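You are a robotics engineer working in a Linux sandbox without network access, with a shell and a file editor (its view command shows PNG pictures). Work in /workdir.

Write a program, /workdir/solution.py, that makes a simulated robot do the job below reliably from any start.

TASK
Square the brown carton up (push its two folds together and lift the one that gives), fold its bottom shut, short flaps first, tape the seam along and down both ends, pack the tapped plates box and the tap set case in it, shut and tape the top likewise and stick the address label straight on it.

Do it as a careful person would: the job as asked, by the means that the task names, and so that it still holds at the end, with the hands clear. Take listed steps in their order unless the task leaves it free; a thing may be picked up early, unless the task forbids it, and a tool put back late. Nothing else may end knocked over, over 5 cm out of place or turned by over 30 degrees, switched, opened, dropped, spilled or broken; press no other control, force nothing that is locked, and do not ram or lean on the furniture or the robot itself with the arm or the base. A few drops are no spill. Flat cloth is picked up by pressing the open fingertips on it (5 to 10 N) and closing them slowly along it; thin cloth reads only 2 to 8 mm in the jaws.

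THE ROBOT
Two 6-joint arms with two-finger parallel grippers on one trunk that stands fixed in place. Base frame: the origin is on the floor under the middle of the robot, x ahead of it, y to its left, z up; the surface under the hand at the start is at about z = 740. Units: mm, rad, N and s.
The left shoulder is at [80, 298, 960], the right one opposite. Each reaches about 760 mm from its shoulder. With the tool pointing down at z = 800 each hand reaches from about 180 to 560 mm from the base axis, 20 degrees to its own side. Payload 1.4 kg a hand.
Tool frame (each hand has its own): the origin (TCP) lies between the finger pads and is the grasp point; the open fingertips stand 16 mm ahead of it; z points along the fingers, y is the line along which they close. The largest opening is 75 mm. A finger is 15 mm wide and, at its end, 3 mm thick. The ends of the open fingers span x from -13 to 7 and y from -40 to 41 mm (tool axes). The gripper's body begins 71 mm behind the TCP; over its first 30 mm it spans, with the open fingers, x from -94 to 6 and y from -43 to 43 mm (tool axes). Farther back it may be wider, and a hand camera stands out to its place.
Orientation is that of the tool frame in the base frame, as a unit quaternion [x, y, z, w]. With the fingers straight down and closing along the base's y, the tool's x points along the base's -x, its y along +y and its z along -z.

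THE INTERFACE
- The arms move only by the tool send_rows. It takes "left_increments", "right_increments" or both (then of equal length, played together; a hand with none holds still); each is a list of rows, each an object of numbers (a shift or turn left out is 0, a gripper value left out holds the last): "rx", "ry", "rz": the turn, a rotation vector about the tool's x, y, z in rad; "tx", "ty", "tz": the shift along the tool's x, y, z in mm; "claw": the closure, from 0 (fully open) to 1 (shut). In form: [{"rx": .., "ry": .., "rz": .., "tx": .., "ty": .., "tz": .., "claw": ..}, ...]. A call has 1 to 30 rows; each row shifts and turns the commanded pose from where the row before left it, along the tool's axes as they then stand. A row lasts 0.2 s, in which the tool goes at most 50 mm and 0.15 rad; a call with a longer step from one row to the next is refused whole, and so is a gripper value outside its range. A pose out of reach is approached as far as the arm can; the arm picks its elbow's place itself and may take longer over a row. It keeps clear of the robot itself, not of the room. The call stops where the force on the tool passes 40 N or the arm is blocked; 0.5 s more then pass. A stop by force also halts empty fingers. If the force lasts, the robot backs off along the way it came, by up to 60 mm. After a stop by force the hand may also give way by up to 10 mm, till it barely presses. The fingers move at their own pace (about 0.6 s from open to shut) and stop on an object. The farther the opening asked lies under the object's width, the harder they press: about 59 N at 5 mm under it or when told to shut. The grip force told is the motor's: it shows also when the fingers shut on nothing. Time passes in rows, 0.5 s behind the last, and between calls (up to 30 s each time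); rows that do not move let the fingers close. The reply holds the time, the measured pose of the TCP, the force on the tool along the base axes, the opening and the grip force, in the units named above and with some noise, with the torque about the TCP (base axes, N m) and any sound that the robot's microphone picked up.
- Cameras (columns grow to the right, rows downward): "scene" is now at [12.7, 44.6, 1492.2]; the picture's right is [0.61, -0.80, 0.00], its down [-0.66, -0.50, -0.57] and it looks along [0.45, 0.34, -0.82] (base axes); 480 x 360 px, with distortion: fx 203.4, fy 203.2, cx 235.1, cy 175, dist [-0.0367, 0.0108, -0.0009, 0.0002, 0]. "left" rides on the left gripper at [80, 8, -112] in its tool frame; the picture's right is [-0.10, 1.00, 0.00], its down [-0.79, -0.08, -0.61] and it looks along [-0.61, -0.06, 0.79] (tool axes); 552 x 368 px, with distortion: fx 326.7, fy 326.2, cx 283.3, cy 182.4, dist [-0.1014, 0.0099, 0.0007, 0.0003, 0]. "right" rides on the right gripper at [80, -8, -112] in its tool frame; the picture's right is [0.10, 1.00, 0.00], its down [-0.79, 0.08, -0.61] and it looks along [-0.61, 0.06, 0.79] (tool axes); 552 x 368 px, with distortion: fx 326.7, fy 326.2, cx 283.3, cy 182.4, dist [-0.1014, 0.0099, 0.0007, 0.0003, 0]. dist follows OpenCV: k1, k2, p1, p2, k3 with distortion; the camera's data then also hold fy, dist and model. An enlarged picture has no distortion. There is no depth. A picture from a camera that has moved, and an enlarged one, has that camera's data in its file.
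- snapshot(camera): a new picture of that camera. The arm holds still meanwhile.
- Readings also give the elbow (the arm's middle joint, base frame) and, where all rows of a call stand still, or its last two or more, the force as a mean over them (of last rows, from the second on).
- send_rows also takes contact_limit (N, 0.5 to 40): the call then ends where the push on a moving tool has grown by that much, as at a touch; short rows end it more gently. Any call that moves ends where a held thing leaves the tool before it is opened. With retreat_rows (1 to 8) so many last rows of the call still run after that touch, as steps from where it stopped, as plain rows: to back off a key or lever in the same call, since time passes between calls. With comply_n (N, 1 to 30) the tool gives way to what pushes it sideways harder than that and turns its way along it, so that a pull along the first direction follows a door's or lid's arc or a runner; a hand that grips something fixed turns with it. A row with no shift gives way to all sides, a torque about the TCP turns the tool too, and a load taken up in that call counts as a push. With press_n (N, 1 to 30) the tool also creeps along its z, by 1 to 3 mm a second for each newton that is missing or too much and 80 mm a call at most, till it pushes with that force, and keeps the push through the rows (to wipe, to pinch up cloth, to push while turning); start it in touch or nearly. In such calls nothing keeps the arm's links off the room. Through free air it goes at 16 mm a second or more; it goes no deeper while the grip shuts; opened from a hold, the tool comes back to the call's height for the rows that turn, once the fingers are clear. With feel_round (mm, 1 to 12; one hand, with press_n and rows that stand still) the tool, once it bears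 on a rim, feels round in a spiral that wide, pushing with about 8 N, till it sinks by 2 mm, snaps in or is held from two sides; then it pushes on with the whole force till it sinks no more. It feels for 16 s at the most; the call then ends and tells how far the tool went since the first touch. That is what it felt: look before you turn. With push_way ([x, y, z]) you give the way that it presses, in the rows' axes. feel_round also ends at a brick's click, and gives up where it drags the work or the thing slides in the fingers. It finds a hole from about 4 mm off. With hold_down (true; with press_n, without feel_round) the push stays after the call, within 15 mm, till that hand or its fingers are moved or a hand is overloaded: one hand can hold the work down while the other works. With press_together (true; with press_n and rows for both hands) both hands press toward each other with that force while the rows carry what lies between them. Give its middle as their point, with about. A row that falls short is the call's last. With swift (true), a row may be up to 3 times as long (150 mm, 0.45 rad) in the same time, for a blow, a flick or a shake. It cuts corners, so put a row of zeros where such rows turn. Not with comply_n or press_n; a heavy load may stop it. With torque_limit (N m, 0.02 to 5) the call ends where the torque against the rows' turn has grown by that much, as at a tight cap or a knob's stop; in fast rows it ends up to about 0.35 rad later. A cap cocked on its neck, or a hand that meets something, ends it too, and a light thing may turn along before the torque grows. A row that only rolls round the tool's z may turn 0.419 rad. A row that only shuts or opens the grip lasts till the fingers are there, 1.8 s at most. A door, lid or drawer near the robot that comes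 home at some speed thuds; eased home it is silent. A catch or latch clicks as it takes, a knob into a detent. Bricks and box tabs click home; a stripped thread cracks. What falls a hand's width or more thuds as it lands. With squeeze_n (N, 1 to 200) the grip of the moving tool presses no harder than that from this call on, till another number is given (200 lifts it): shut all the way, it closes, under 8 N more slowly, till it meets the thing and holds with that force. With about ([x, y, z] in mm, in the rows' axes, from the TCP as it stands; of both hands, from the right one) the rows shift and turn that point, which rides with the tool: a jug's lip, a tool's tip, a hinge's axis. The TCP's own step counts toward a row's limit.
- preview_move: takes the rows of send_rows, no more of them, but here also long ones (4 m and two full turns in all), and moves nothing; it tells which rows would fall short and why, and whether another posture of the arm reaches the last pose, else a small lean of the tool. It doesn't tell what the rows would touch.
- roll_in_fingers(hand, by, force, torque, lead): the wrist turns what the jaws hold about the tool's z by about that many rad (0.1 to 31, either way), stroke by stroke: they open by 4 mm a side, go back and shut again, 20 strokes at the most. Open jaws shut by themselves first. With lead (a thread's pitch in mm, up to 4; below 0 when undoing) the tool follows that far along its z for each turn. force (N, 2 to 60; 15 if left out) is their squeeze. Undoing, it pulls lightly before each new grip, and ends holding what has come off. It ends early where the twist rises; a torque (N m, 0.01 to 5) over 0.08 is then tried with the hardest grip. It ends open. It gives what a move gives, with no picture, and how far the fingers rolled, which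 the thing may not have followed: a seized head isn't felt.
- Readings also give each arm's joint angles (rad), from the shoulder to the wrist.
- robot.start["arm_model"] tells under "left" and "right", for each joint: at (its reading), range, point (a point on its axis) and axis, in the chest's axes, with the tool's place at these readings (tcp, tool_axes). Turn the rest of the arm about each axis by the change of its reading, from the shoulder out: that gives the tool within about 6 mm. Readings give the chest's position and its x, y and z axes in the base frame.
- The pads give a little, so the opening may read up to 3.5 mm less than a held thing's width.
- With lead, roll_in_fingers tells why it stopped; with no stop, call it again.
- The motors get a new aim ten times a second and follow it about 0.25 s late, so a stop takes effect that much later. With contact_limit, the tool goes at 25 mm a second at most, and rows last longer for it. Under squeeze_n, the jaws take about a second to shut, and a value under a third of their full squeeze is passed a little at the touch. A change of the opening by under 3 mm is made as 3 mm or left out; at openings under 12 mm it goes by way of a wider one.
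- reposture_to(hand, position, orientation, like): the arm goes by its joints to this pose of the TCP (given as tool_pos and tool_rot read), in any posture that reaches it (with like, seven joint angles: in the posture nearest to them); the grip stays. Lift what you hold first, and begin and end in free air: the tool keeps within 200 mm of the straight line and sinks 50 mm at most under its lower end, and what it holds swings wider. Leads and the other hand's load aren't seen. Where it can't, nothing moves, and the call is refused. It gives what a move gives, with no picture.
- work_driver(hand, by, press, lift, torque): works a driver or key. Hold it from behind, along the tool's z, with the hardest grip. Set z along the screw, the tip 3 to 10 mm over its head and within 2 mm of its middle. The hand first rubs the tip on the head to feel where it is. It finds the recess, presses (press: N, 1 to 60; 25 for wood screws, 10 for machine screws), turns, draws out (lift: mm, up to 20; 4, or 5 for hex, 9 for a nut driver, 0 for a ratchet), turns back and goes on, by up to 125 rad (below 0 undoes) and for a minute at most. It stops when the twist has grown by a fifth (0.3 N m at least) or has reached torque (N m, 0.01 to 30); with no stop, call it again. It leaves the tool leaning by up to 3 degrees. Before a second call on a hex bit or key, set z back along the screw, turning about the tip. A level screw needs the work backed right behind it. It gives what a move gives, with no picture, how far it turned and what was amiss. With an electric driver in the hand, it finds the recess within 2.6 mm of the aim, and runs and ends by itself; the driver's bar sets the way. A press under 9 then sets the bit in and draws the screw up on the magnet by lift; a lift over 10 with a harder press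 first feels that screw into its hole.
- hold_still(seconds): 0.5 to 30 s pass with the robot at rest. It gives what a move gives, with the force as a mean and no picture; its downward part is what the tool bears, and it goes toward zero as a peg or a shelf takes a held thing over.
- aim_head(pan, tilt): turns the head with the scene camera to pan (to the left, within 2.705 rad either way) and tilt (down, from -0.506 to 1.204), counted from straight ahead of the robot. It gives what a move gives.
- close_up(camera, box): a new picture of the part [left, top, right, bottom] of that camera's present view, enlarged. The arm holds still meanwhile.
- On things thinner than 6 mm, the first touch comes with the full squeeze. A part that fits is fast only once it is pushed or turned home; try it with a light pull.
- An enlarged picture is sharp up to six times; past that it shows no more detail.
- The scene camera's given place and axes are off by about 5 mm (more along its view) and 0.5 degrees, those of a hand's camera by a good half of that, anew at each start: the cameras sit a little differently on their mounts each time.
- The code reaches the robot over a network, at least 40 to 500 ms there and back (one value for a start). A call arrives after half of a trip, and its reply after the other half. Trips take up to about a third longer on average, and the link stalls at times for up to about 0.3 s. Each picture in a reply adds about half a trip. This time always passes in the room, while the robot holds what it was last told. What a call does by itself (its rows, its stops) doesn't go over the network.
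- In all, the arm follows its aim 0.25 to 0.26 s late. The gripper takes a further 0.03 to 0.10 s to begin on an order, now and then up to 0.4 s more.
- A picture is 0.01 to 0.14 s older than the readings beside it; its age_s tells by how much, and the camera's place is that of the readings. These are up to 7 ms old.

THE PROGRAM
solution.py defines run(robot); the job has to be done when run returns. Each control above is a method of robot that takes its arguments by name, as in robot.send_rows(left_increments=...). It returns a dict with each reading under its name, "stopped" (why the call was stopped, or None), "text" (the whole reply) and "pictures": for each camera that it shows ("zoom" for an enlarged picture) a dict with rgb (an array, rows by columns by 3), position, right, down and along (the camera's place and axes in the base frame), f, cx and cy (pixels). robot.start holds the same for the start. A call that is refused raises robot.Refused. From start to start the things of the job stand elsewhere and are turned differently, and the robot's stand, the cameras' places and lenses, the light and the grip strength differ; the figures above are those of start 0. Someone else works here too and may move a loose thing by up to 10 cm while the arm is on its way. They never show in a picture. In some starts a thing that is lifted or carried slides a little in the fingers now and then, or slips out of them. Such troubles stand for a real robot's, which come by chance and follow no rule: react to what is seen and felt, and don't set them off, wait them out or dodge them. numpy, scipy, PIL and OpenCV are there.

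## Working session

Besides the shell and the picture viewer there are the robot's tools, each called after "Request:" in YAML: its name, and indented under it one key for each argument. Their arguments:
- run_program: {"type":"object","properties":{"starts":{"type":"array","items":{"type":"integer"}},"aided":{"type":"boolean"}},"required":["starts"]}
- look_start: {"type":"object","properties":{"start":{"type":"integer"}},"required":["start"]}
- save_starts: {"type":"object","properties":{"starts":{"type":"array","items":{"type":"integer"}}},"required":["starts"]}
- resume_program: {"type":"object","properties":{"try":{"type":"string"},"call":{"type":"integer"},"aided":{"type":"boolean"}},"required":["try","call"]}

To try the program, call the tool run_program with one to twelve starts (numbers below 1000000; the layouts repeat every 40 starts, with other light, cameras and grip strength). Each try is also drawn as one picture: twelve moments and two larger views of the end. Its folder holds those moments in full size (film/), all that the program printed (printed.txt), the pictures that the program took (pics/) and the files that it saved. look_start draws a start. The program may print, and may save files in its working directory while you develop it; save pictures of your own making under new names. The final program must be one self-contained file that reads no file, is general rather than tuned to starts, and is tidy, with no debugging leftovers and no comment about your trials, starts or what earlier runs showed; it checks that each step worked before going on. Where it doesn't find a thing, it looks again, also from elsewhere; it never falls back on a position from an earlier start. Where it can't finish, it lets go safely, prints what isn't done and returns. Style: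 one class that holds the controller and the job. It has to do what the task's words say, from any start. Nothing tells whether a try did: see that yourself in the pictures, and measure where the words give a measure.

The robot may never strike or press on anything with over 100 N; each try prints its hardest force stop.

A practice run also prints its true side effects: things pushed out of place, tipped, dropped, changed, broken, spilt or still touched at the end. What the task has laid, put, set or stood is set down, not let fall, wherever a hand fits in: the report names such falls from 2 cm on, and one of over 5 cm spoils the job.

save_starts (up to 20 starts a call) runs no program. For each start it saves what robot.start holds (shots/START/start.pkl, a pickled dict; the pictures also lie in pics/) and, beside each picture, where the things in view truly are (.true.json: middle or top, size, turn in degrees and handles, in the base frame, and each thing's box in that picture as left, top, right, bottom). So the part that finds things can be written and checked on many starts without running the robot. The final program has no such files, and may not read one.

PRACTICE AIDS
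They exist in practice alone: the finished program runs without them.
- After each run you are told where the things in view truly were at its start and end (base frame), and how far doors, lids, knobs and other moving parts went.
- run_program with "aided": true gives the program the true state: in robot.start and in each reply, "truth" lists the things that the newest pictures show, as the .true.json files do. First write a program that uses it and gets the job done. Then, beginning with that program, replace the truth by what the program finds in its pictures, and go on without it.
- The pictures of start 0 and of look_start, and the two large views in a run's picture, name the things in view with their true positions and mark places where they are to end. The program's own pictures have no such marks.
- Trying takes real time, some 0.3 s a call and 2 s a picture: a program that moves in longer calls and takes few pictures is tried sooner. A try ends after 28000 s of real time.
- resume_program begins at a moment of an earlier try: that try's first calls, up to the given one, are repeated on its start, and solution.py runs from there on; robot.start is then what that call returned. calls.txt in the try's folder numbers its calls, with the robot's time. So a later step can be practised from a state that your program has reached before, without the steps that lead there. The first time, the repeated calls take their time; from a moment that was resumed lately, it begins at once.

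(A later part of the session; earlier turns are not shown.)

```bash
cd /workdir && cat prog/30_motion.py prog/80_pack.py prog/85_label.py prog/90_job.py
```

```text
class Packer:
    """Drives the robot through the job."""

    def __init__(self, robot):
        self.robot = robot
        self.readings = dict(robot.start)
        self.heard = ''
        self.random = np.random.default_rng(0)
        self.errors = {part: np.zeros(6) for part in USUAL_ERRORS}
        self.sent = {hand: self.read_pose(hand) for hand in SIDE}
        self.things = {}  # the state of each thing that stands on the table
        self.held = {}  # for a hand, the name of what it holds and the tool's pose in that thing's frame
        self.lifted = {}  # for a hand, its pose just after it took that thing up
        self.pan = self.scene = self.grey = self.drawings = None
        self.gun_home = None

    # Readings and rows. All poses are true ones; only read_pose and sent are in the motors' terms.

    def call(self, control, **arguments):
        reply = getattr(self.robot, control)(**arguments)
        self.readings.update(reply)
        self.heard += str(reply.get('heard') or '')
        return reply

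    def read_pose(self, hand):
        rot = Rotation.from_quat(self.readings[hand + '_tool_rot']).as_matrix()
        return pose(self.readings[hand + '_tool_pos'], rot)

    def opening(self, hand):
        return self.readings[hand + '_opening']

    def tool(self, hand):
        return true_tool(hand, ik(hand, self.read_pose(hand)), self.errors)

    def aim(self, hand):
        return true_tool(hand, ik(hand, self.sent[hand]), self.errors)

    def motors(self, hand, T):
        """The pose to be sent for a true one. Where a joint would pass its end, the tool leans about its tip."""
        q = ik(hand, inv(stand(hand, self.errors)) @ T) - np.radians(self.errors[hand + ' joints'])
        sent = wanted = fk(hand, q + sag(hand, q))
        for _ in range(20):
            q = ik(hand, sent)
            if (JOINT_LOW < q).all() and (q < JOINT_HIGH).all() and norm(rotvec(inv(wanted) @ sent)) < 0.3:
                return sent
            sent = tip_pose(at(wanted, TIP), fk(hand, np.clip(q, JOINT_LOW + 0.01, JOINT_HIGH - 0.01))[:3, :3])
        raise RuntimeError(f"a pose is out of the {hand} hand's reach")

    def slack(self, hand, T):
        """How many degrees the nearest joint is from its end at a pose."""
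        q = ik(hand, inv(stand(hand, self.errors)) @ T) - np.radians(self.errors[hand + ' joints'])
        return np.degrees(min((q - JOINT_LOW).min(), (JOINT_HIGH - q).min(), q[2] - FOREARM_BEND - 0.2)) - 1

    def play(self, paths, openings=None, **options):
        """Sends each hand through its poses, one a row."""
        for first in range(0, max(map(len, paths.values())), 30):
            arguments, sent = {}, dict(self.sent)
            for hand, path in paths.items():
                rows = arguments[hand + '_increments'] = []
                for T in path[first:first + 30]:
                    goal = self.motors(hand, T)
                    step = inv(sent[hand]) @ goal
                    rows.append(dict(zip(('rx', 'ry', 'rz', 'tx', 'ty', 'tz'), np.r_[rotvec(step), step[:3, 3]].tolist())))
                    if openings and hand in openings:
                        rows[-1]['claw'] = float(np.clip(1 - openings[hand] / 75, 0, 1))
                    sent[hand] = goal
            reply = self.call('send_rows', **arguments, **options)
            self.sent = sent
            if 'held thing left' in str(reply['stopped']):
                self.held.pop(L if 'left hand' in reply['stopped'] else R, None)
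            if reply['stopped'] or 'out of reach' in reply['text']:
                self.sent.update({hand: self.read_pose(hand) for hand in (SIDE if reply['stopped'] else paths)})
                raise RuntimeError(reply['stopped'] or 'a pose was out of reach')

    def move(self, goals, speed=150, openings=None, **options):
        """Takes the hands in step along straight lines, each to a pose or through a list of them."""
        goals = {hand: goal if isinstance(goal, list) else [goal] for hand, goal in goals.items()}
        paths = {hand: [self.aim(hand)] for hand in goals}
        for leg in range(max(map(len, goals.values()))):
            ends = {hand: (paths[hand][-1], goal[min(leg, len(goal) - 1)]) for hand, goal in goals.items()}
            steps = [inv(A) @ B for A, B in ends.values()]
            count = 1 + int(max(max(norm(D[:3, 3]) / (0.2 * speed), norm(rotvec(D)) / 0.12) for D in steps))
            for hand, (A, B) in ends.items():
                paths[hand] += [between(A, B, (row + 1) / count) for row in range(count)]
        self.play({hand: path[1:] for hand, path in paths.items()}, openings, **options)

    def push_on(self, goals, **options):
        """Like move, but the joints keep the tension that they have, so a hand under load gets there."""
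        most = vec(0.02, 0.025, 0.025, 0.22, 0.22, 0.15)
        tensed = {}
        for hand, goal in goals.items():
            tension = np.clip(ik(hand, self.aim(hand)) - ik(hand, self.tool(hand)), -most, most)
            tensed[hand] = [fk(hand, ik(hand, T) + tension) for T in (goal if isinstance(goal, list) else [goal])]
        self.move(tensed, **options)

    def relax(self, *hands):
        self.move({hand: self.tool(hand) for hand in hands}, speed=80)

    def grip(self, hand, opening, squeeze=200):
        self.play({hand: [self.aim(hand)] * 6}, {hand: opening}, squeeze_n=squeeze)
        return self.opening(hand)

    def wait(self, seconds):
        self.call('hold_still', seconds=seconds)

    # Ways through free air

    def obstacles(self, *but):
        return ROBOT + sum((bulk(name, state) for name, state in self.things.items() if name not in but), [])

    def balls(self, hand, T=None, opening=None):
        q = ik(hand, self.tool(hand) if T is None else T)
        balls = arm_balls(hand, q, self.opening(hand) if opening is None else opening)
        return np.vstack([balls, self.load(hand, q)])

    def load(self, hand, q):
        if hand not in self.held:
            return np.zeros((0, 4))
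        name, grip = self.held[hand]
        return np.pad(at(fk(hand, q) @ inv(grip), LOADS[name]), ((0, 0), (0, 1)))

    def room(self, hand, poses, opening, solid):
        """How well a hand gets through poses: its least gap from a solid, cut where a joint nears its end."""
        slack = min(self.slack(hand, T) for T in poses)
        if slack < 0:
            return slack - 100
        return min(2 * slack, min(gap(self.balls(hand, T, opening), solid) for T in poses))

    def routes(self, hand, goal, opening):
        """Yields lists of joint angles that lead a hand to a pose past all that is known, by few and short detours."""
        solid, other = self.obstacles() + TABLE_TOP, self.balls(OTHER[hand])

        def clearance(q):
            balls = np.vstack([arm_balls(hand, q, opening), self.load(hand, q)])
            return min(gap(balls, solid), (cdist(balls[:, :3], other[:, :3]) - balls[:, 3:] - other[:, 3]).min() - 20)

        def free(a, b):
            for q in np.linspace(a, b, 2 + int(abs(b - a) @ reach / 20)):
                if clearance(q) < min(22, *(near - 3 + abs(q - end) @ reach / 12 for end, near in ends)):
                    return False
            return True

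        reach = vec(400, 400, 330, 240, 180, 100)
        start, end = ik(hand, self.aim(hand)), ik(hand, goal)
        ends = [(start, clearance(start)), (end, clearance(end))]
        if free(start, end):
            yield [start, end]
            return
        trees = [[start]], [[end]]
        for attempt in range(1500):
            grown, met = trees[attempt % 2], trees[1 - attempt % 2]
            way = grown[int(len(grown) * self.random.random() ** 3)]
            via = way[-1] + self.random.normal(0, self.random.uniform(20, 130) / reach)
            via = np.clip(via, np.maximum(JOINT_LOW + 0.15, (-1.3, -0.4, 0.7, -2, -1.3, -3)), JOINT_HIGH - 0.2)
            if np.allclose(ik(hand, fk(hand, via)), via) and clearance(via) > 22 and free(way[-1], via):
                grown.append(way + [via])
                for rest in met[:1] + sorted(met[1:], key=lambda w: abs(w[-1] - via) @ reach)[:2]:
                    if free(via, rest[-1]):
                        yield (grown[-1] + rest[::-1])[::-1 if attempt % 2 else 1]

    def travel(self, hand, goal, opening=None):
        """Takes a hand through free air to a pose. A load is kept low and over the table."""
        def risk(way):
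            line = np.array([self.load(hand, q)[:, :3].mean(0) for a, b in zip(way, way[1:]) for q in np.linspace(a, b, 8)])
            x, y, z = line[1:].T
            return norm(np.diff(line, axis=0)) @ (z - TABLE + 3 * np.maximum(np.maximum(340 - x, -340 - y), 0))

        ways = self.routes(hand, goal, max(self.opening(hand), opening or 0))
        way = min(itertools.islice(ways, 8), key=risk, default=None) if hand in self.held else next(ways, None)
        if way is None:
            raise RuntimeError(f'the {hand} hand finds no free way')
        path = []
        for a, b in zip(way, way[1:]):
            fine = [fk(hand, q) for q in np.linspace(a, b, 21)]
            steps = [inv(A) @ B for A, B in zip(fine, fine[1:])]
            count = 1 + int(20 * max(max(norm(D[:3, 3]) / 42, norm(rotvec(D)) / 0.13) for D in steps))
            path += [fk(hand, q) for q in np.linspace(a, b, count + 1)]
        self.play({hand: path}, None if opening is None else {hand: opening})

    def stand_clear(self, *hands):
        """Takes the hands out of the scene camera's view; one with a load waits low over where it took it."""
        for hand in hands or SIDE:
            goal = self.lifted[hand] if hand in self.held else fk(hand, vec(0.75 * SIDE[hand], -0.05, 1.75, 1.2, 0, 0))
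            if norm(goal[:3, 3] - self.aim(hand)[:3, 3]) > 30:
                self.travel(hand, goal)


    # Packing

    def packed(self, name):
        """Whether the scene camera sees an item at its place in the carton."""
        state = self.find('carton')
        picture = self.view(corners(carton_solid(state)))
        red, _, blue = channels(picture, self.grey)
        share = (red - blue < 0.25)[silhouette(picture, [(in_carton(state, name), ITEMS[name] / 2)], -8)].mean()
        return share > 0.3

    def pack(self, name):
        if name not in self.things and self.packed(name):
            return
        self.at_work()
        grips = [item_grip(name, end, 15) for end in (0, 180)]
        state = self.find(name)
        if max(self.grip_room(L, name, state, grip) for grip in grips) < 8:
            self.park(name, balls_of(carton_solid(self.things['carton'])))
        self.pick(L, name, grips)
        self.held[L] = name, grips[0]
        state = self.approach('carton', lambda state: {L: self.holding(L, in_carton(state, name, 180))}, None)
        way = [eased(L, self.holding(L, in_carton(state, name, lift))) for lift in (180, 150, 120, 80, 20)]
        self.move({L: way}, 80)
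        self.move({L: in_carton(state, name) @ grips[0]}, 25)
        self.grip(L, self.opening(L) + 8)
        del self.held[L]
        self.move({L: way[::-1]}, 80)
        if not self.packed(name):
            raise RuntimeError(f'the {name} is not in the carton')

    # Labelling

    def take_label(self):
        def near(state, grip, back=0, up=0):
            return frame('label', state) @ pose((-back, 0, up)) @ label_grip(*grip)

        def room(grip):
            poses = [near(state, grip, *by) for by in ((0, 0), (30, 8), (70, 100))]
            return min(self.room(L, poses, 30, self.obstacles('label') + TABLE_TOP), 14)

        state = self.find('label')
        grip = max(itertools.product(range(18, 51, 4), (1, -1)), key=room)
        state = self.approach('label', lambda state: {L: near(state, grip, 30, 8)}, 30)
        self.move({L: near(state, grip)}, 40)
        self.grip(L, 0)
        self.move({L: [near(state, grip, *by) for by in ((10, 4), (30, 18), (55, 50), (70, 100))]}, 40)
        self.held[L], self.lifted[L] = ('label', label_grip(-14, grip[1])), self.aim(L)

    def stick_label(self):
        """Lays the label down from its far edge on, and holds it there while the fingers draw out from under it."""
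        side = self.held[L][1][:3, 0] @ LEFT
        state = self.approach('carton', lambda state: {L: shifted(laying(state, side, 40), UP * 25)}, None)
        self.move({L: [laying(state, side, angle) for angle in range(40, -1, -8)]}, 30)
        self.travel(R, dabbing(state, -5, height=35), 0)
        self.move({R: dabbing(state, -5, force=7)}, 30)
        del self.held[L]
        self.move({L: [laying(state, side, 3)] * 4}, 30, {L: 14})
        self.move({L: [laying(state, side, 3, 35), laying(state, side, 30, 50)]}, 30)
        self.move({R: dabbing(state, -5, height=40)}, 80)

    def press_label(self):
        self.find('carton')
        state = self.approach('carton', lambda state: {R: dabbing(state, 0, height=40)}, 0)
        self.move({R: [dabbing(state, along, across, *dab) for across in (0, -25, 25)
                       for along in (10, 29, 48, -10, -29, -48) for dab in ((12, 0), (0, 8), (0, 8), (0, 8), (12, 0))]}, 60)
        self.move({R: dabbing(state, -48, 25, 40)}, 80)
        place = label_place(self.find('carton'))
        middle = np.r_[place[:2, 3], bearing(place[:, 0])]
        seen, fit = find_bright(self.view(corners([(place, LABEL / 2)])), (pose(UP * place[2, 3]), LABEL / 2),
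                                middle, (30, 30, 25))
        if fit < 0.45 or abs(seen[2] - middle[2]) > 6:
            raise RuntimeError('the label is not straight on the carton')

    def label(self):
        if L not in self.held:
            self.at_work()
            self.take_label()
        self.stick_label()

    # The job

    def let_go(self):
        """Draws the hands out of a step that has gone wrong, and sets down what they still hold."""
        for hand in (R, L):
            name = self.held.get(hand, [None])[0]
            if name in GRIP_WIDTH and self.opening(hand) < 0.45 * GRIP_WIDTH[name]:
                del self.held[hand]
            self.relax(hand)
            if hand not in self.held:
                self.grip(hand, self.opening(hand) + 8)
        for hand in (R, L):
            way = [eased(hand, shifted(self.aim(hand), UP * (20 if hand in self.held else 50)))]
            while len(way) < 10 and gap(self.balls(hand, way[-1]), self.obstacles()[len(ROBOT):] + TABLE_TOP) < 20:
                way.append(eased(hand, shifted(way[-1], UP * 20)))
            self.move({hand: way}, 60)
            self.stand_clear(hand)
        for hand, (name, _) in list(self.held.items()):
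            if name == 'gun':
                self.put(hand, self.gun_rest())
            elif name in ITEMS:
                self.put(hand, self.parking_place(name, balls_of(carton_solid(self.things['carton']))))

    def attempt(self, step):
        """Whether a step works within a few tries."""
        for _ in range(6):
            try:
                step()
                return True
            except (RuntimeError, self.robot.Refused) as trouble:
                print(f'Trouble: {trouble}')
            try:
                self.let_go()
            except (RuntimeError, self.robot.Refused) as trouble:
                print(f'Trouble while letting go: {trouble}')
        return False

    def steps(self):
        return [('find the things', self.calibrate),
                ('square the carton', self.square),
                ('stand it bottom up', self.stand_up),
                ('move it to the work spot', self.settle),
                ('fold the first bottom flap', self.crease_short),
                ('fold the other bottom flaps', self.fold_rest),
                ('tape the bottom', self.tape),
                ('turn the carton upright', self.turn_upright),
                ('move it back to the work spot', self.settle),
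                *((f'pack the {name}', lambda name=name: self.pack(name)) for name in ITEMS),
                ('fold the first top flap', self.crease_short),
                ('fold the other top flaps', self.fold_rest),
                ('tape the top', self.tape),
                ('put the tape gun back', self.return_gun),
                ('stick the label on', self.label),
                ('press the label down', self.press_label)]

    def work(self):
        steps = self.steps()
        while steps and self.attempt(steps[0][1]):
            del steps[0]
        print('Not done: ' + '; '.join(task for task, _ in steps) if steps else 'The carton is packed, taped and labelled.')


def run(robot):
    Packer(robot).work()
```

```bash
cd /workdir && cat prog/60_carton.py; cat exp/d5.py; cat build
```

```text
    # Squaring the carton

    def work_spot(self):
        """The carton's place where each hand reaches two flaps and the gun runs from end to end."""
        return vec(np.clip(self.things['leaflet'][0] - 180, 388, 405), -35, 57)

    def squaring_zone(self, state):
        """Balls where the carton and the hands will be while it is squared at a place."""
        overfolded = np.r_[at(on_table(state), LEFT * 120)[:2], state[2], form(90, -45)]
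        holds = [*fold_holds(state, radius=158, back=15).items(), (L, edge_holds(state, -45, 12, 0)[L])]
        return np.vstack([balls_of(carton_solid(state) + carton_solid(overfolded), 40)]
                         + [arm_balls(hand, ik(hand, T), 0) for hand, T in holds])

    def squaring_room(self, state):
        slack = min(self.slack(hand, T) for angle in (0, 130) for hand, T in fold_holds(state, angle).items())
        return min(gap(self.squaring_zone(state), self.obstacles('carton', *ITEMS)), 6 * slack, state[0] - 350, 30)

    def make_room(self):
        """Parks the items that are in the way and slides the flat carton to where it can be squared."""
        work = balls_of([(on_table(self.work_spot()), vec(120, 150, 20))], 30)
        for leeway in range(12, 52, 5):
            for name in ('carton', 'gun', *ITEMS):
                self.find(name)
            state = self.things['carton']
            spot = max((np.r_[x, y, facing(x, y + 70)[2], state[3:]] for x in (380, 395, 410) for y in range(-150, 11, 20)),
                       key=lambda spot: self.squaring_room(spot) - norm(spot[:2] - (400, -60)) / 25)
            zone = np.vstack([work, self.squaring_zone(spot)]
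                             + [balls_of(carton_solid(place), 30) + (0, 0, 0, 15) for place in np.linspace(state, spot, 4)])
            in_the_way = [name for name in ITEMS if gap(zone, shape(name, self.things[name])) < 18]
            if in_the_way:
                self.park(in_the_way[-1], zone)
            elif norm((spot - state)[:3] * (1, 1, 2)) > leeway:
                self.slide(spot)
            else:
                return
        raise RuntimeError('there is no room to square the carton')

    def table_level(self, hand):
        """How high the readings put the table under a fingertip that presses on it. The links give a little."""
        return at(self.tool(hand), TIP)[2] - TABLE + 0.2 * self.readings[hand + '_wrist_force'][2]

    def slide(self, spot):
        def room(station):
            return min(min(self.room(hand, [T], 0, self.obstacles('carton')), T[0, 3] - 295, 15)
                       for place in np.linspace(self.things['carton'], spot, 3)
                       for hand, T in edge_holds(place, station, 10, 0).items())

        station = max((0, -30, 30, -60, 60, -90, 90), key=room)
        state = self.approach('carton', lambda state: edge_holds(state, station, 10, 40), 0)
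        self.move(edge_holds(state, station, 10, -3), 50)
        levels = [self.table_level(hand) + 3 for hand in SIDE]
        self.move(edge_holds(state, station, 8, levels), 50)
        self.move(together([edge_holds(place, station, -6, levels) for place in np.linspace(state, spot, 8)]), 50)
        self.move(together([edge_holds(spot, station, 12, heights) for heights in (levels, 40)]), 80)

    def square(self):
        """Pushes the folds together and lifts the right one. Then pushes the wall under it so far past square
        that it springs back to it."""
        for height in (3, 2, 4, 2.5, 1, 3.5, 5):
            shear = self.find('carton', [self.things['carton'][3:], form(90, 88), form(90, 40)], (0, 30))[SHEAR]
            if shear < 15:
                return
            flat = shear > 78
            if flat:
                self.make_room()
            begin = 0 if flat else max(70 - shear, 4)
            state = self.approach('carton', lambda state: fold_holds(state, begin, 160, 15, 30), 0)
            self.move({L: [fold_holds(state, back=3, height=6)[L], fold_holds(state, height=-6)[L]],
                       R: fold_holds(state, begin, 155, height=-3)[R]}, 40)
            if flat:
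                self.lift_fold(state, self.table_level(R) + height)
            else:
                self.move({R: [fold_holds(state, angle)[R] for angle in np.linspace(begin, 134, 20)]}, 60)
                self.wait(8)
                self.move({R: [fold_holds(state, angle)[R] for angle in range(134, 55, -8)]}, 100)
            self.move({L: fold_holds(state, back=35, height=30)[L], R: fold_holds(state, 45, 175)[R]})
            after = 65 if flat else 0
            middle = at(on_table(state), LEFT * HALF_WIDTH * (sin(state[SHEAR]) - sin(after)))
            self.things['carton'] = np.r_[middle[:2], state[2], form(90, after)]
        raise RuntimeError('the carton does not come square')

    def lift_fold(self, state, height):
        """Lifts the flat carton's right fold by a fingertip at the height between its two layers, and pushes
        harder until they part."""
        def span():
            return norm(at(self.tool(L), TIP) - at(self.tool(R), TIP))

        self.move({R: fold_holds(state, 0, 152, height=height)[R]}, 30)
        self.push_on({R: fold_holds(state, 0, 148, height=height)[R]}, speed=30)
        self.move({R: [fold_squeeze(state, height, tilt, 7 if tilt else 4) for tilt in (0, 3, 10, 16, 22)]}, 40)
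        for force in range(10, 29, 3):
            before = span()
            self.move({R: fold_squeeze(state, height, 22, force)}, 15)
            if span() < before - 10:
                break
        way = (68, 139), (78, 138), (88, 138), (74, 140), (60, 141), (45, 145), (35, 165)
        self.move({R: [fold_holds(state, *polar, height=height)[R] for polar in way]}, 40)

    # Turning the carton

    def shove(self, spot):
        """Slides the squared carton by its end walls."""
        def pinch(place, spare=0, force=0):
            return wall_pinch(at(on_table(place), UP * height), place[2], spare, force)

        height = carton_frame(self.things['carton'])[2, 3] - TABLE
        state = self.approach('carton', lambda state: pinch(state, 35), 0)
        self.move(pinch(state, 6), 80)
        self.move(together([pinch(place, 0, 3.5) for place in np.linspace(state[:3], spot, 8)]), 40)
        self.move(pinch(spot, 35), 50)
        state[:3] = spot
        self.find('carton', freedom=(0, 10))

    def at_work(self):
        """The carton's state. If it has been moved off the work spot, it is slid back first."""
        if norm((self.find('carton')[:3] - self.work_spot()) / (45, 45, 12)) > 1:
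            self.shove(self.work_spot())
        return self.things['carton']

    def face_robot(self):
        """Slides the carton to where there is room to turn it over."""
        def room(place):
            grips = wall_grip(at(on_table(place), (-60, 0, HALF_WIDTH)), place[2], -40, 35)
            return min(*(self.room(hand, [T], 0, self.obstacles('carton')) for hand, T in grips.items()), 10)

        for _ in range(4):
            state = self.things['carton']
            spot = max((facing(x, y) for x in (390, 370) for y in (0, -20, 20, -40, 40)), key=room)
            if (abs(state[2] - facing(*state[:2])[2]) < 3.5 and norm((state[:2] - spot[:2]) / (35, 70)) < 1
                    and room(state) > room(spot) - 3):
                return
            self.shove(spot)
        raise RuntimeError('the carton does not come to face the robot')

    def tip_over(self, point, after):
        """Lifts the carton by a point (across, height) of its end walls near the robot, so that it swings a quarter
        turn under that point, and sets it down in the form after."""
        def grip(across, height, roll, spare=0, force=0, place=None):
            place = state if place is None else place
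            return wall_grip(at(on_table(place), (across, 0, height)), place[2], roll, spare, force)

        self.face_robot()
        state = self.approach('carton', lambda state: grip(*point, -40, 35, place=state), 0)
        before = state[3:]
        if abs(state[SHEAR]) > 4 and state[ROLL]:
            high = L if state[SHEAR] < 0 else R
            self.move(together([grip(*point, -40, spare) | {high: grip(-30, 125, -40, spare)[high]}
                                for spare in (35, -1, -1, 6)]), 40)
        top = 12 + norm(at(inv(on_table(state)), corners(carton_solid(state)))[..., ::2] - point).max()
        level = carton_frame(np.r_[state[:3], after])[2, 3] - TABLE - point[0]
        self.move(grip(*point, -40, 5), 60)
        self.move(grip(*point, -40, 0, 5), 30)
        self.move(together([grip(point[0] / 2, top, -40, 0, 5), grip(0, top, -33, 0, 5)]), 40)
        self.move(grip(0, level - 3, -33, 0, 5), 25)
        self.move(grip(0, level - 3, -33, 35), 40)
        self.find('carton', [after, before], (0, 10))

    def stand_up(self):
        """Stands the open carton with its bottom, which lay toward the robot, up."""
        for _ in range(4):
            if not self.things['carton'][ROLL]:
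                return
            self.tip_over((-60, HALF_WIDTH), form())
        raise RuntimeError('the carton does not stand up')

    def turn_upright(self):
        """Turns the carton from its flaps onto a side, and from there onto its taped bottom."""
        for _ in range(6):
            state = self.things['carton']
            if state[LOWER][0]:
                return
            if state[ROLL]:
                self.tip_over((-60, HALF_WIDTH), form(lower=90))
            else:
                self.tip_over((-55, 106), form(90, upper=90))
        raise RuntimeError('the carton does not turn over')

    def pinch_flaps(self, *hands):
        """Grips the standing carton by the short flaps on the hands' sides."""
        for _ in range(3):
            state = self.approach('carton', lambda state: short_pinches(state, hands, 95), 60)
            self.move(short_pinches(state, hands, 25), 100)
            if min([self.grip(hand, 0) for hand in hands]) > 1:
                return state
            self.leave_flaps(*hands)
            self.find('carton', freedom=(0, 10))
        raise RuntimeError("the carton's flap cannot be gripped")

    def leave_flaps(self, *hands):
        self.relax(*hands)
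        for hand in hands:
            self.grip(hand, 60)
        self.move(short_pinches(self.things['carton'], hands, 95))

    def carry_to_work(self, *hands):
        """Takes the carton by its short flaps to the work spot. With both hands, it is square there."""
        state = self.pinch_flaps(*hands)
        goal = np.r_[self.work_spot(), 0, state[SHEAR] * (len(hands) == 1), state[SHEAR + 1:]]
        way = [short_pinches(place, hands, 33) for place in np.linspace(state, goal, 8)]
        self.move(together(way + [short_pinches(goal, hands, 25)]), 70)
        self.things['carton'] = goal

    def settle(self):
        for _ in range(4):
            if norm((self.things['carton'][:3] - self.work_spot()) / (15, 15, 5)) < 1:
                return
            self.carry_to_work(R)
            self.leave_flaps(R)
            self.find('carton', freedom=(0, 10))
        raise RuntimeError('the carton does not come to the work spot')

    # Folding

    def crease_short(self):
        """Folds the right short flap so far into the carton that it springs back to level."""
        self.carry_to_work(L, R)
        self.leave_flaps(R)
        H = hinge(self.things['carton'], RIGHT_SHORT)

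        def push(angle, opening=60, effort=1):
            force = effort * np.interp(angle, (0, 15, 50, 90), (0, 6, 6, 4))
            return on_flap(R, H, angle, opening, np.interp(angle, (0, 40, 90, 130), (0, 20, 15, 0)), 24, force)

        self.travel(R, push(-25), 60)
        self.move({R: [push(angle) for angle in range(-20, 111, 5)]}, 100)
        for angle, opening in ((125, 49), (140, 37), (150, 28)):
            self.move({R: [push(angle, opening)] * 3}, 60, {R: opening})
        self.wait(8)
        self.move({R: [push(angle, effort=0) for angle in range(140, 50, -10)] + [flap_pinch(R, H, 95)]}, 80, {R: 60})
        self.leave_flaps(L)
        self.things['carton'][UPPER][RIGHT_SHORT] = 92

    def fold(self, hand, H, push, goal=90):
        """Folds a flap down in strokes, by the poses that push gives for its angles, while the other hand
        keeps the carton where it is."""
        other, angle = OTHER[hand], 5
        hold, tip = self.tool(other), at(inv(push(0)), flap_point(H, 0)[0])
        for _ in range(14):
            self.push_on({hand: push(angle), other: hold}, speed=100)
            drift = (at(self.tool(other), TIP) - at(hold, TIP)) * (1, 1, 0)
            out, _, up = at(inv(H), at(self.tool(hand), tip) - drift)
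            reached = bearing((up, -out)) + 2
            if reached > goal - 5:
                return
            angle = np.clip(reached + 22, angle, goal)
        raise RuntimeError('a flap does not go down')

    def fold_rest(self):
        """Sweeps the left short flap down and folds the long ones over it."""
        def ready(state, out=60, spare=25):
            point = at(carton_frame(state), (22, 0, SHORT_HINGE - 13))
            return {L: astride(hinge(state, LEFT_SHORT) @ pose((out, -22, 0)), 0, 70),
                    R: wall_pinch(point, state[2], spare)[R]}

        self.at_work()
        self.grip(L, 70)
        self.grip(R, 0)
        state = self.approach('carton', ready, None)
        short = hinge(state, LEFT_SHORT) @ pose(LEFT * -22)
        near, far = (shifted(hinge(state, flap), rz(state[2]) @ LEFT * 30) for flap in (NEAR_LONG, FAR_LONG))
        self.move(ready(state, 20, 0), 60)
        self.fold(L, short, lambda angle: astride(short, angle, 70), 97)
        self.push_on({L: [astride(short @ pose(LEFT * -10), 95, 44)] * 4}, openings={L: 44})
        self.move({R: ready(state)[R]}, 60)
        state[UPPER][LEFT_SHORT] = 92
        self.travel(R, on_flap(R, near, -20), 70)
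        self.fold(R, near, lambda angle: on_flap(R, near, angle))
        self.relax(L)
        self.move({L: [flap_pinch(L, far, 85), flap_pinch(L, far, 85, 60), on_flap(L, far, -20, lean=30)]}, 100, {L: 70})
        self.fold(L, far, lambda angle: on_flap(L, far, angle, lean=30))
        self.wait(8)
        self.move({L: [on_flap(L, far, angle, lean=30) for angle in range(85, 0, -10)],
                   R: [on_flap(R, near, angle) for angle in range(85, 0, -10)]})
        state[UPPER][:2] = LONG_REST
def experiment(p):
    first=FIRST or 0;bad=[]
    for k,(task,step) in list(enumerate(p.steps()))[first:LAST]:
        ENDS[:]=['bottom']*(k in (4,5,6))+['top']*(k in (11,12,13))
        def logged():
            try: step()
            except Exception as e:
                bad.append('%d#%d %s'%(k+1,len(LOG)+OFFSET,str(e)[:45]))
                print('  #%d'%(len(LOG)+OFFSET),*['%s:%d' % (f.name, f.lineno) for f in traceback.extract_tb(e.__traceback__)[1:]],tcarton());raise
        ok=p.attempt(logged)
        p.checkpoint(k+1)
        if k==0: errors(p)
        else: print('key',k+1,'#%d'%(len(LOG)+OFFSET),tcarton(),tlabel() if k>14 else '')
        if not ok: break
    say('DONE' if ok else 'FAILED '+task,bad)
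LAST=99
#!/usr/bin/env python3
"""build [final] | [-r RUN[_startS] KEY] exp files"""
import sys,glob,pickle,zlib,base64,os,py_compile
os.chdir('/workdir');a=sys.argv[1:]
s=''.join(open(f).read() for f in sorted(glob.glob('prog/*.py')))
open('/tmp/prog.py','w').write(s)
if a!=['final']:
    res,off,key=None,0,None
    if a and a[0]=='-r':
        d=glob.glob('runs/%s*'%a[1])[0] if '_' not in a[1] else 'runs/'+a[1]
        D=pickle.loads(zlib.decompress(open(glob.glob(d+'/**/log.pkl',recursive=True)[0],'rb').read()))
        key=int(a[2]) if a[2].isdigit() else a[2]
        off,state,readings=D['saved'][key];res=base64.b64encode(zlib.compress(pickle.dumps((state,readings)))).decode()
        print('resume',os.path.basename(d),off);a=a[3:]
    s+='\n\nRESUME, OFFSET, FIRST = %r, %d, %r\n'%(res,off,key)+open('dev/dev.py').read()+''.join(open(f).read() for f in a)
open('solution.py','w').write(s);py_compile.compile('solution.py',doraise=True)
```

```bash
cd /workdir && ./build exp/d5.py && wc solution.py
```

```text
 1916 11447 91693 solution.py
```

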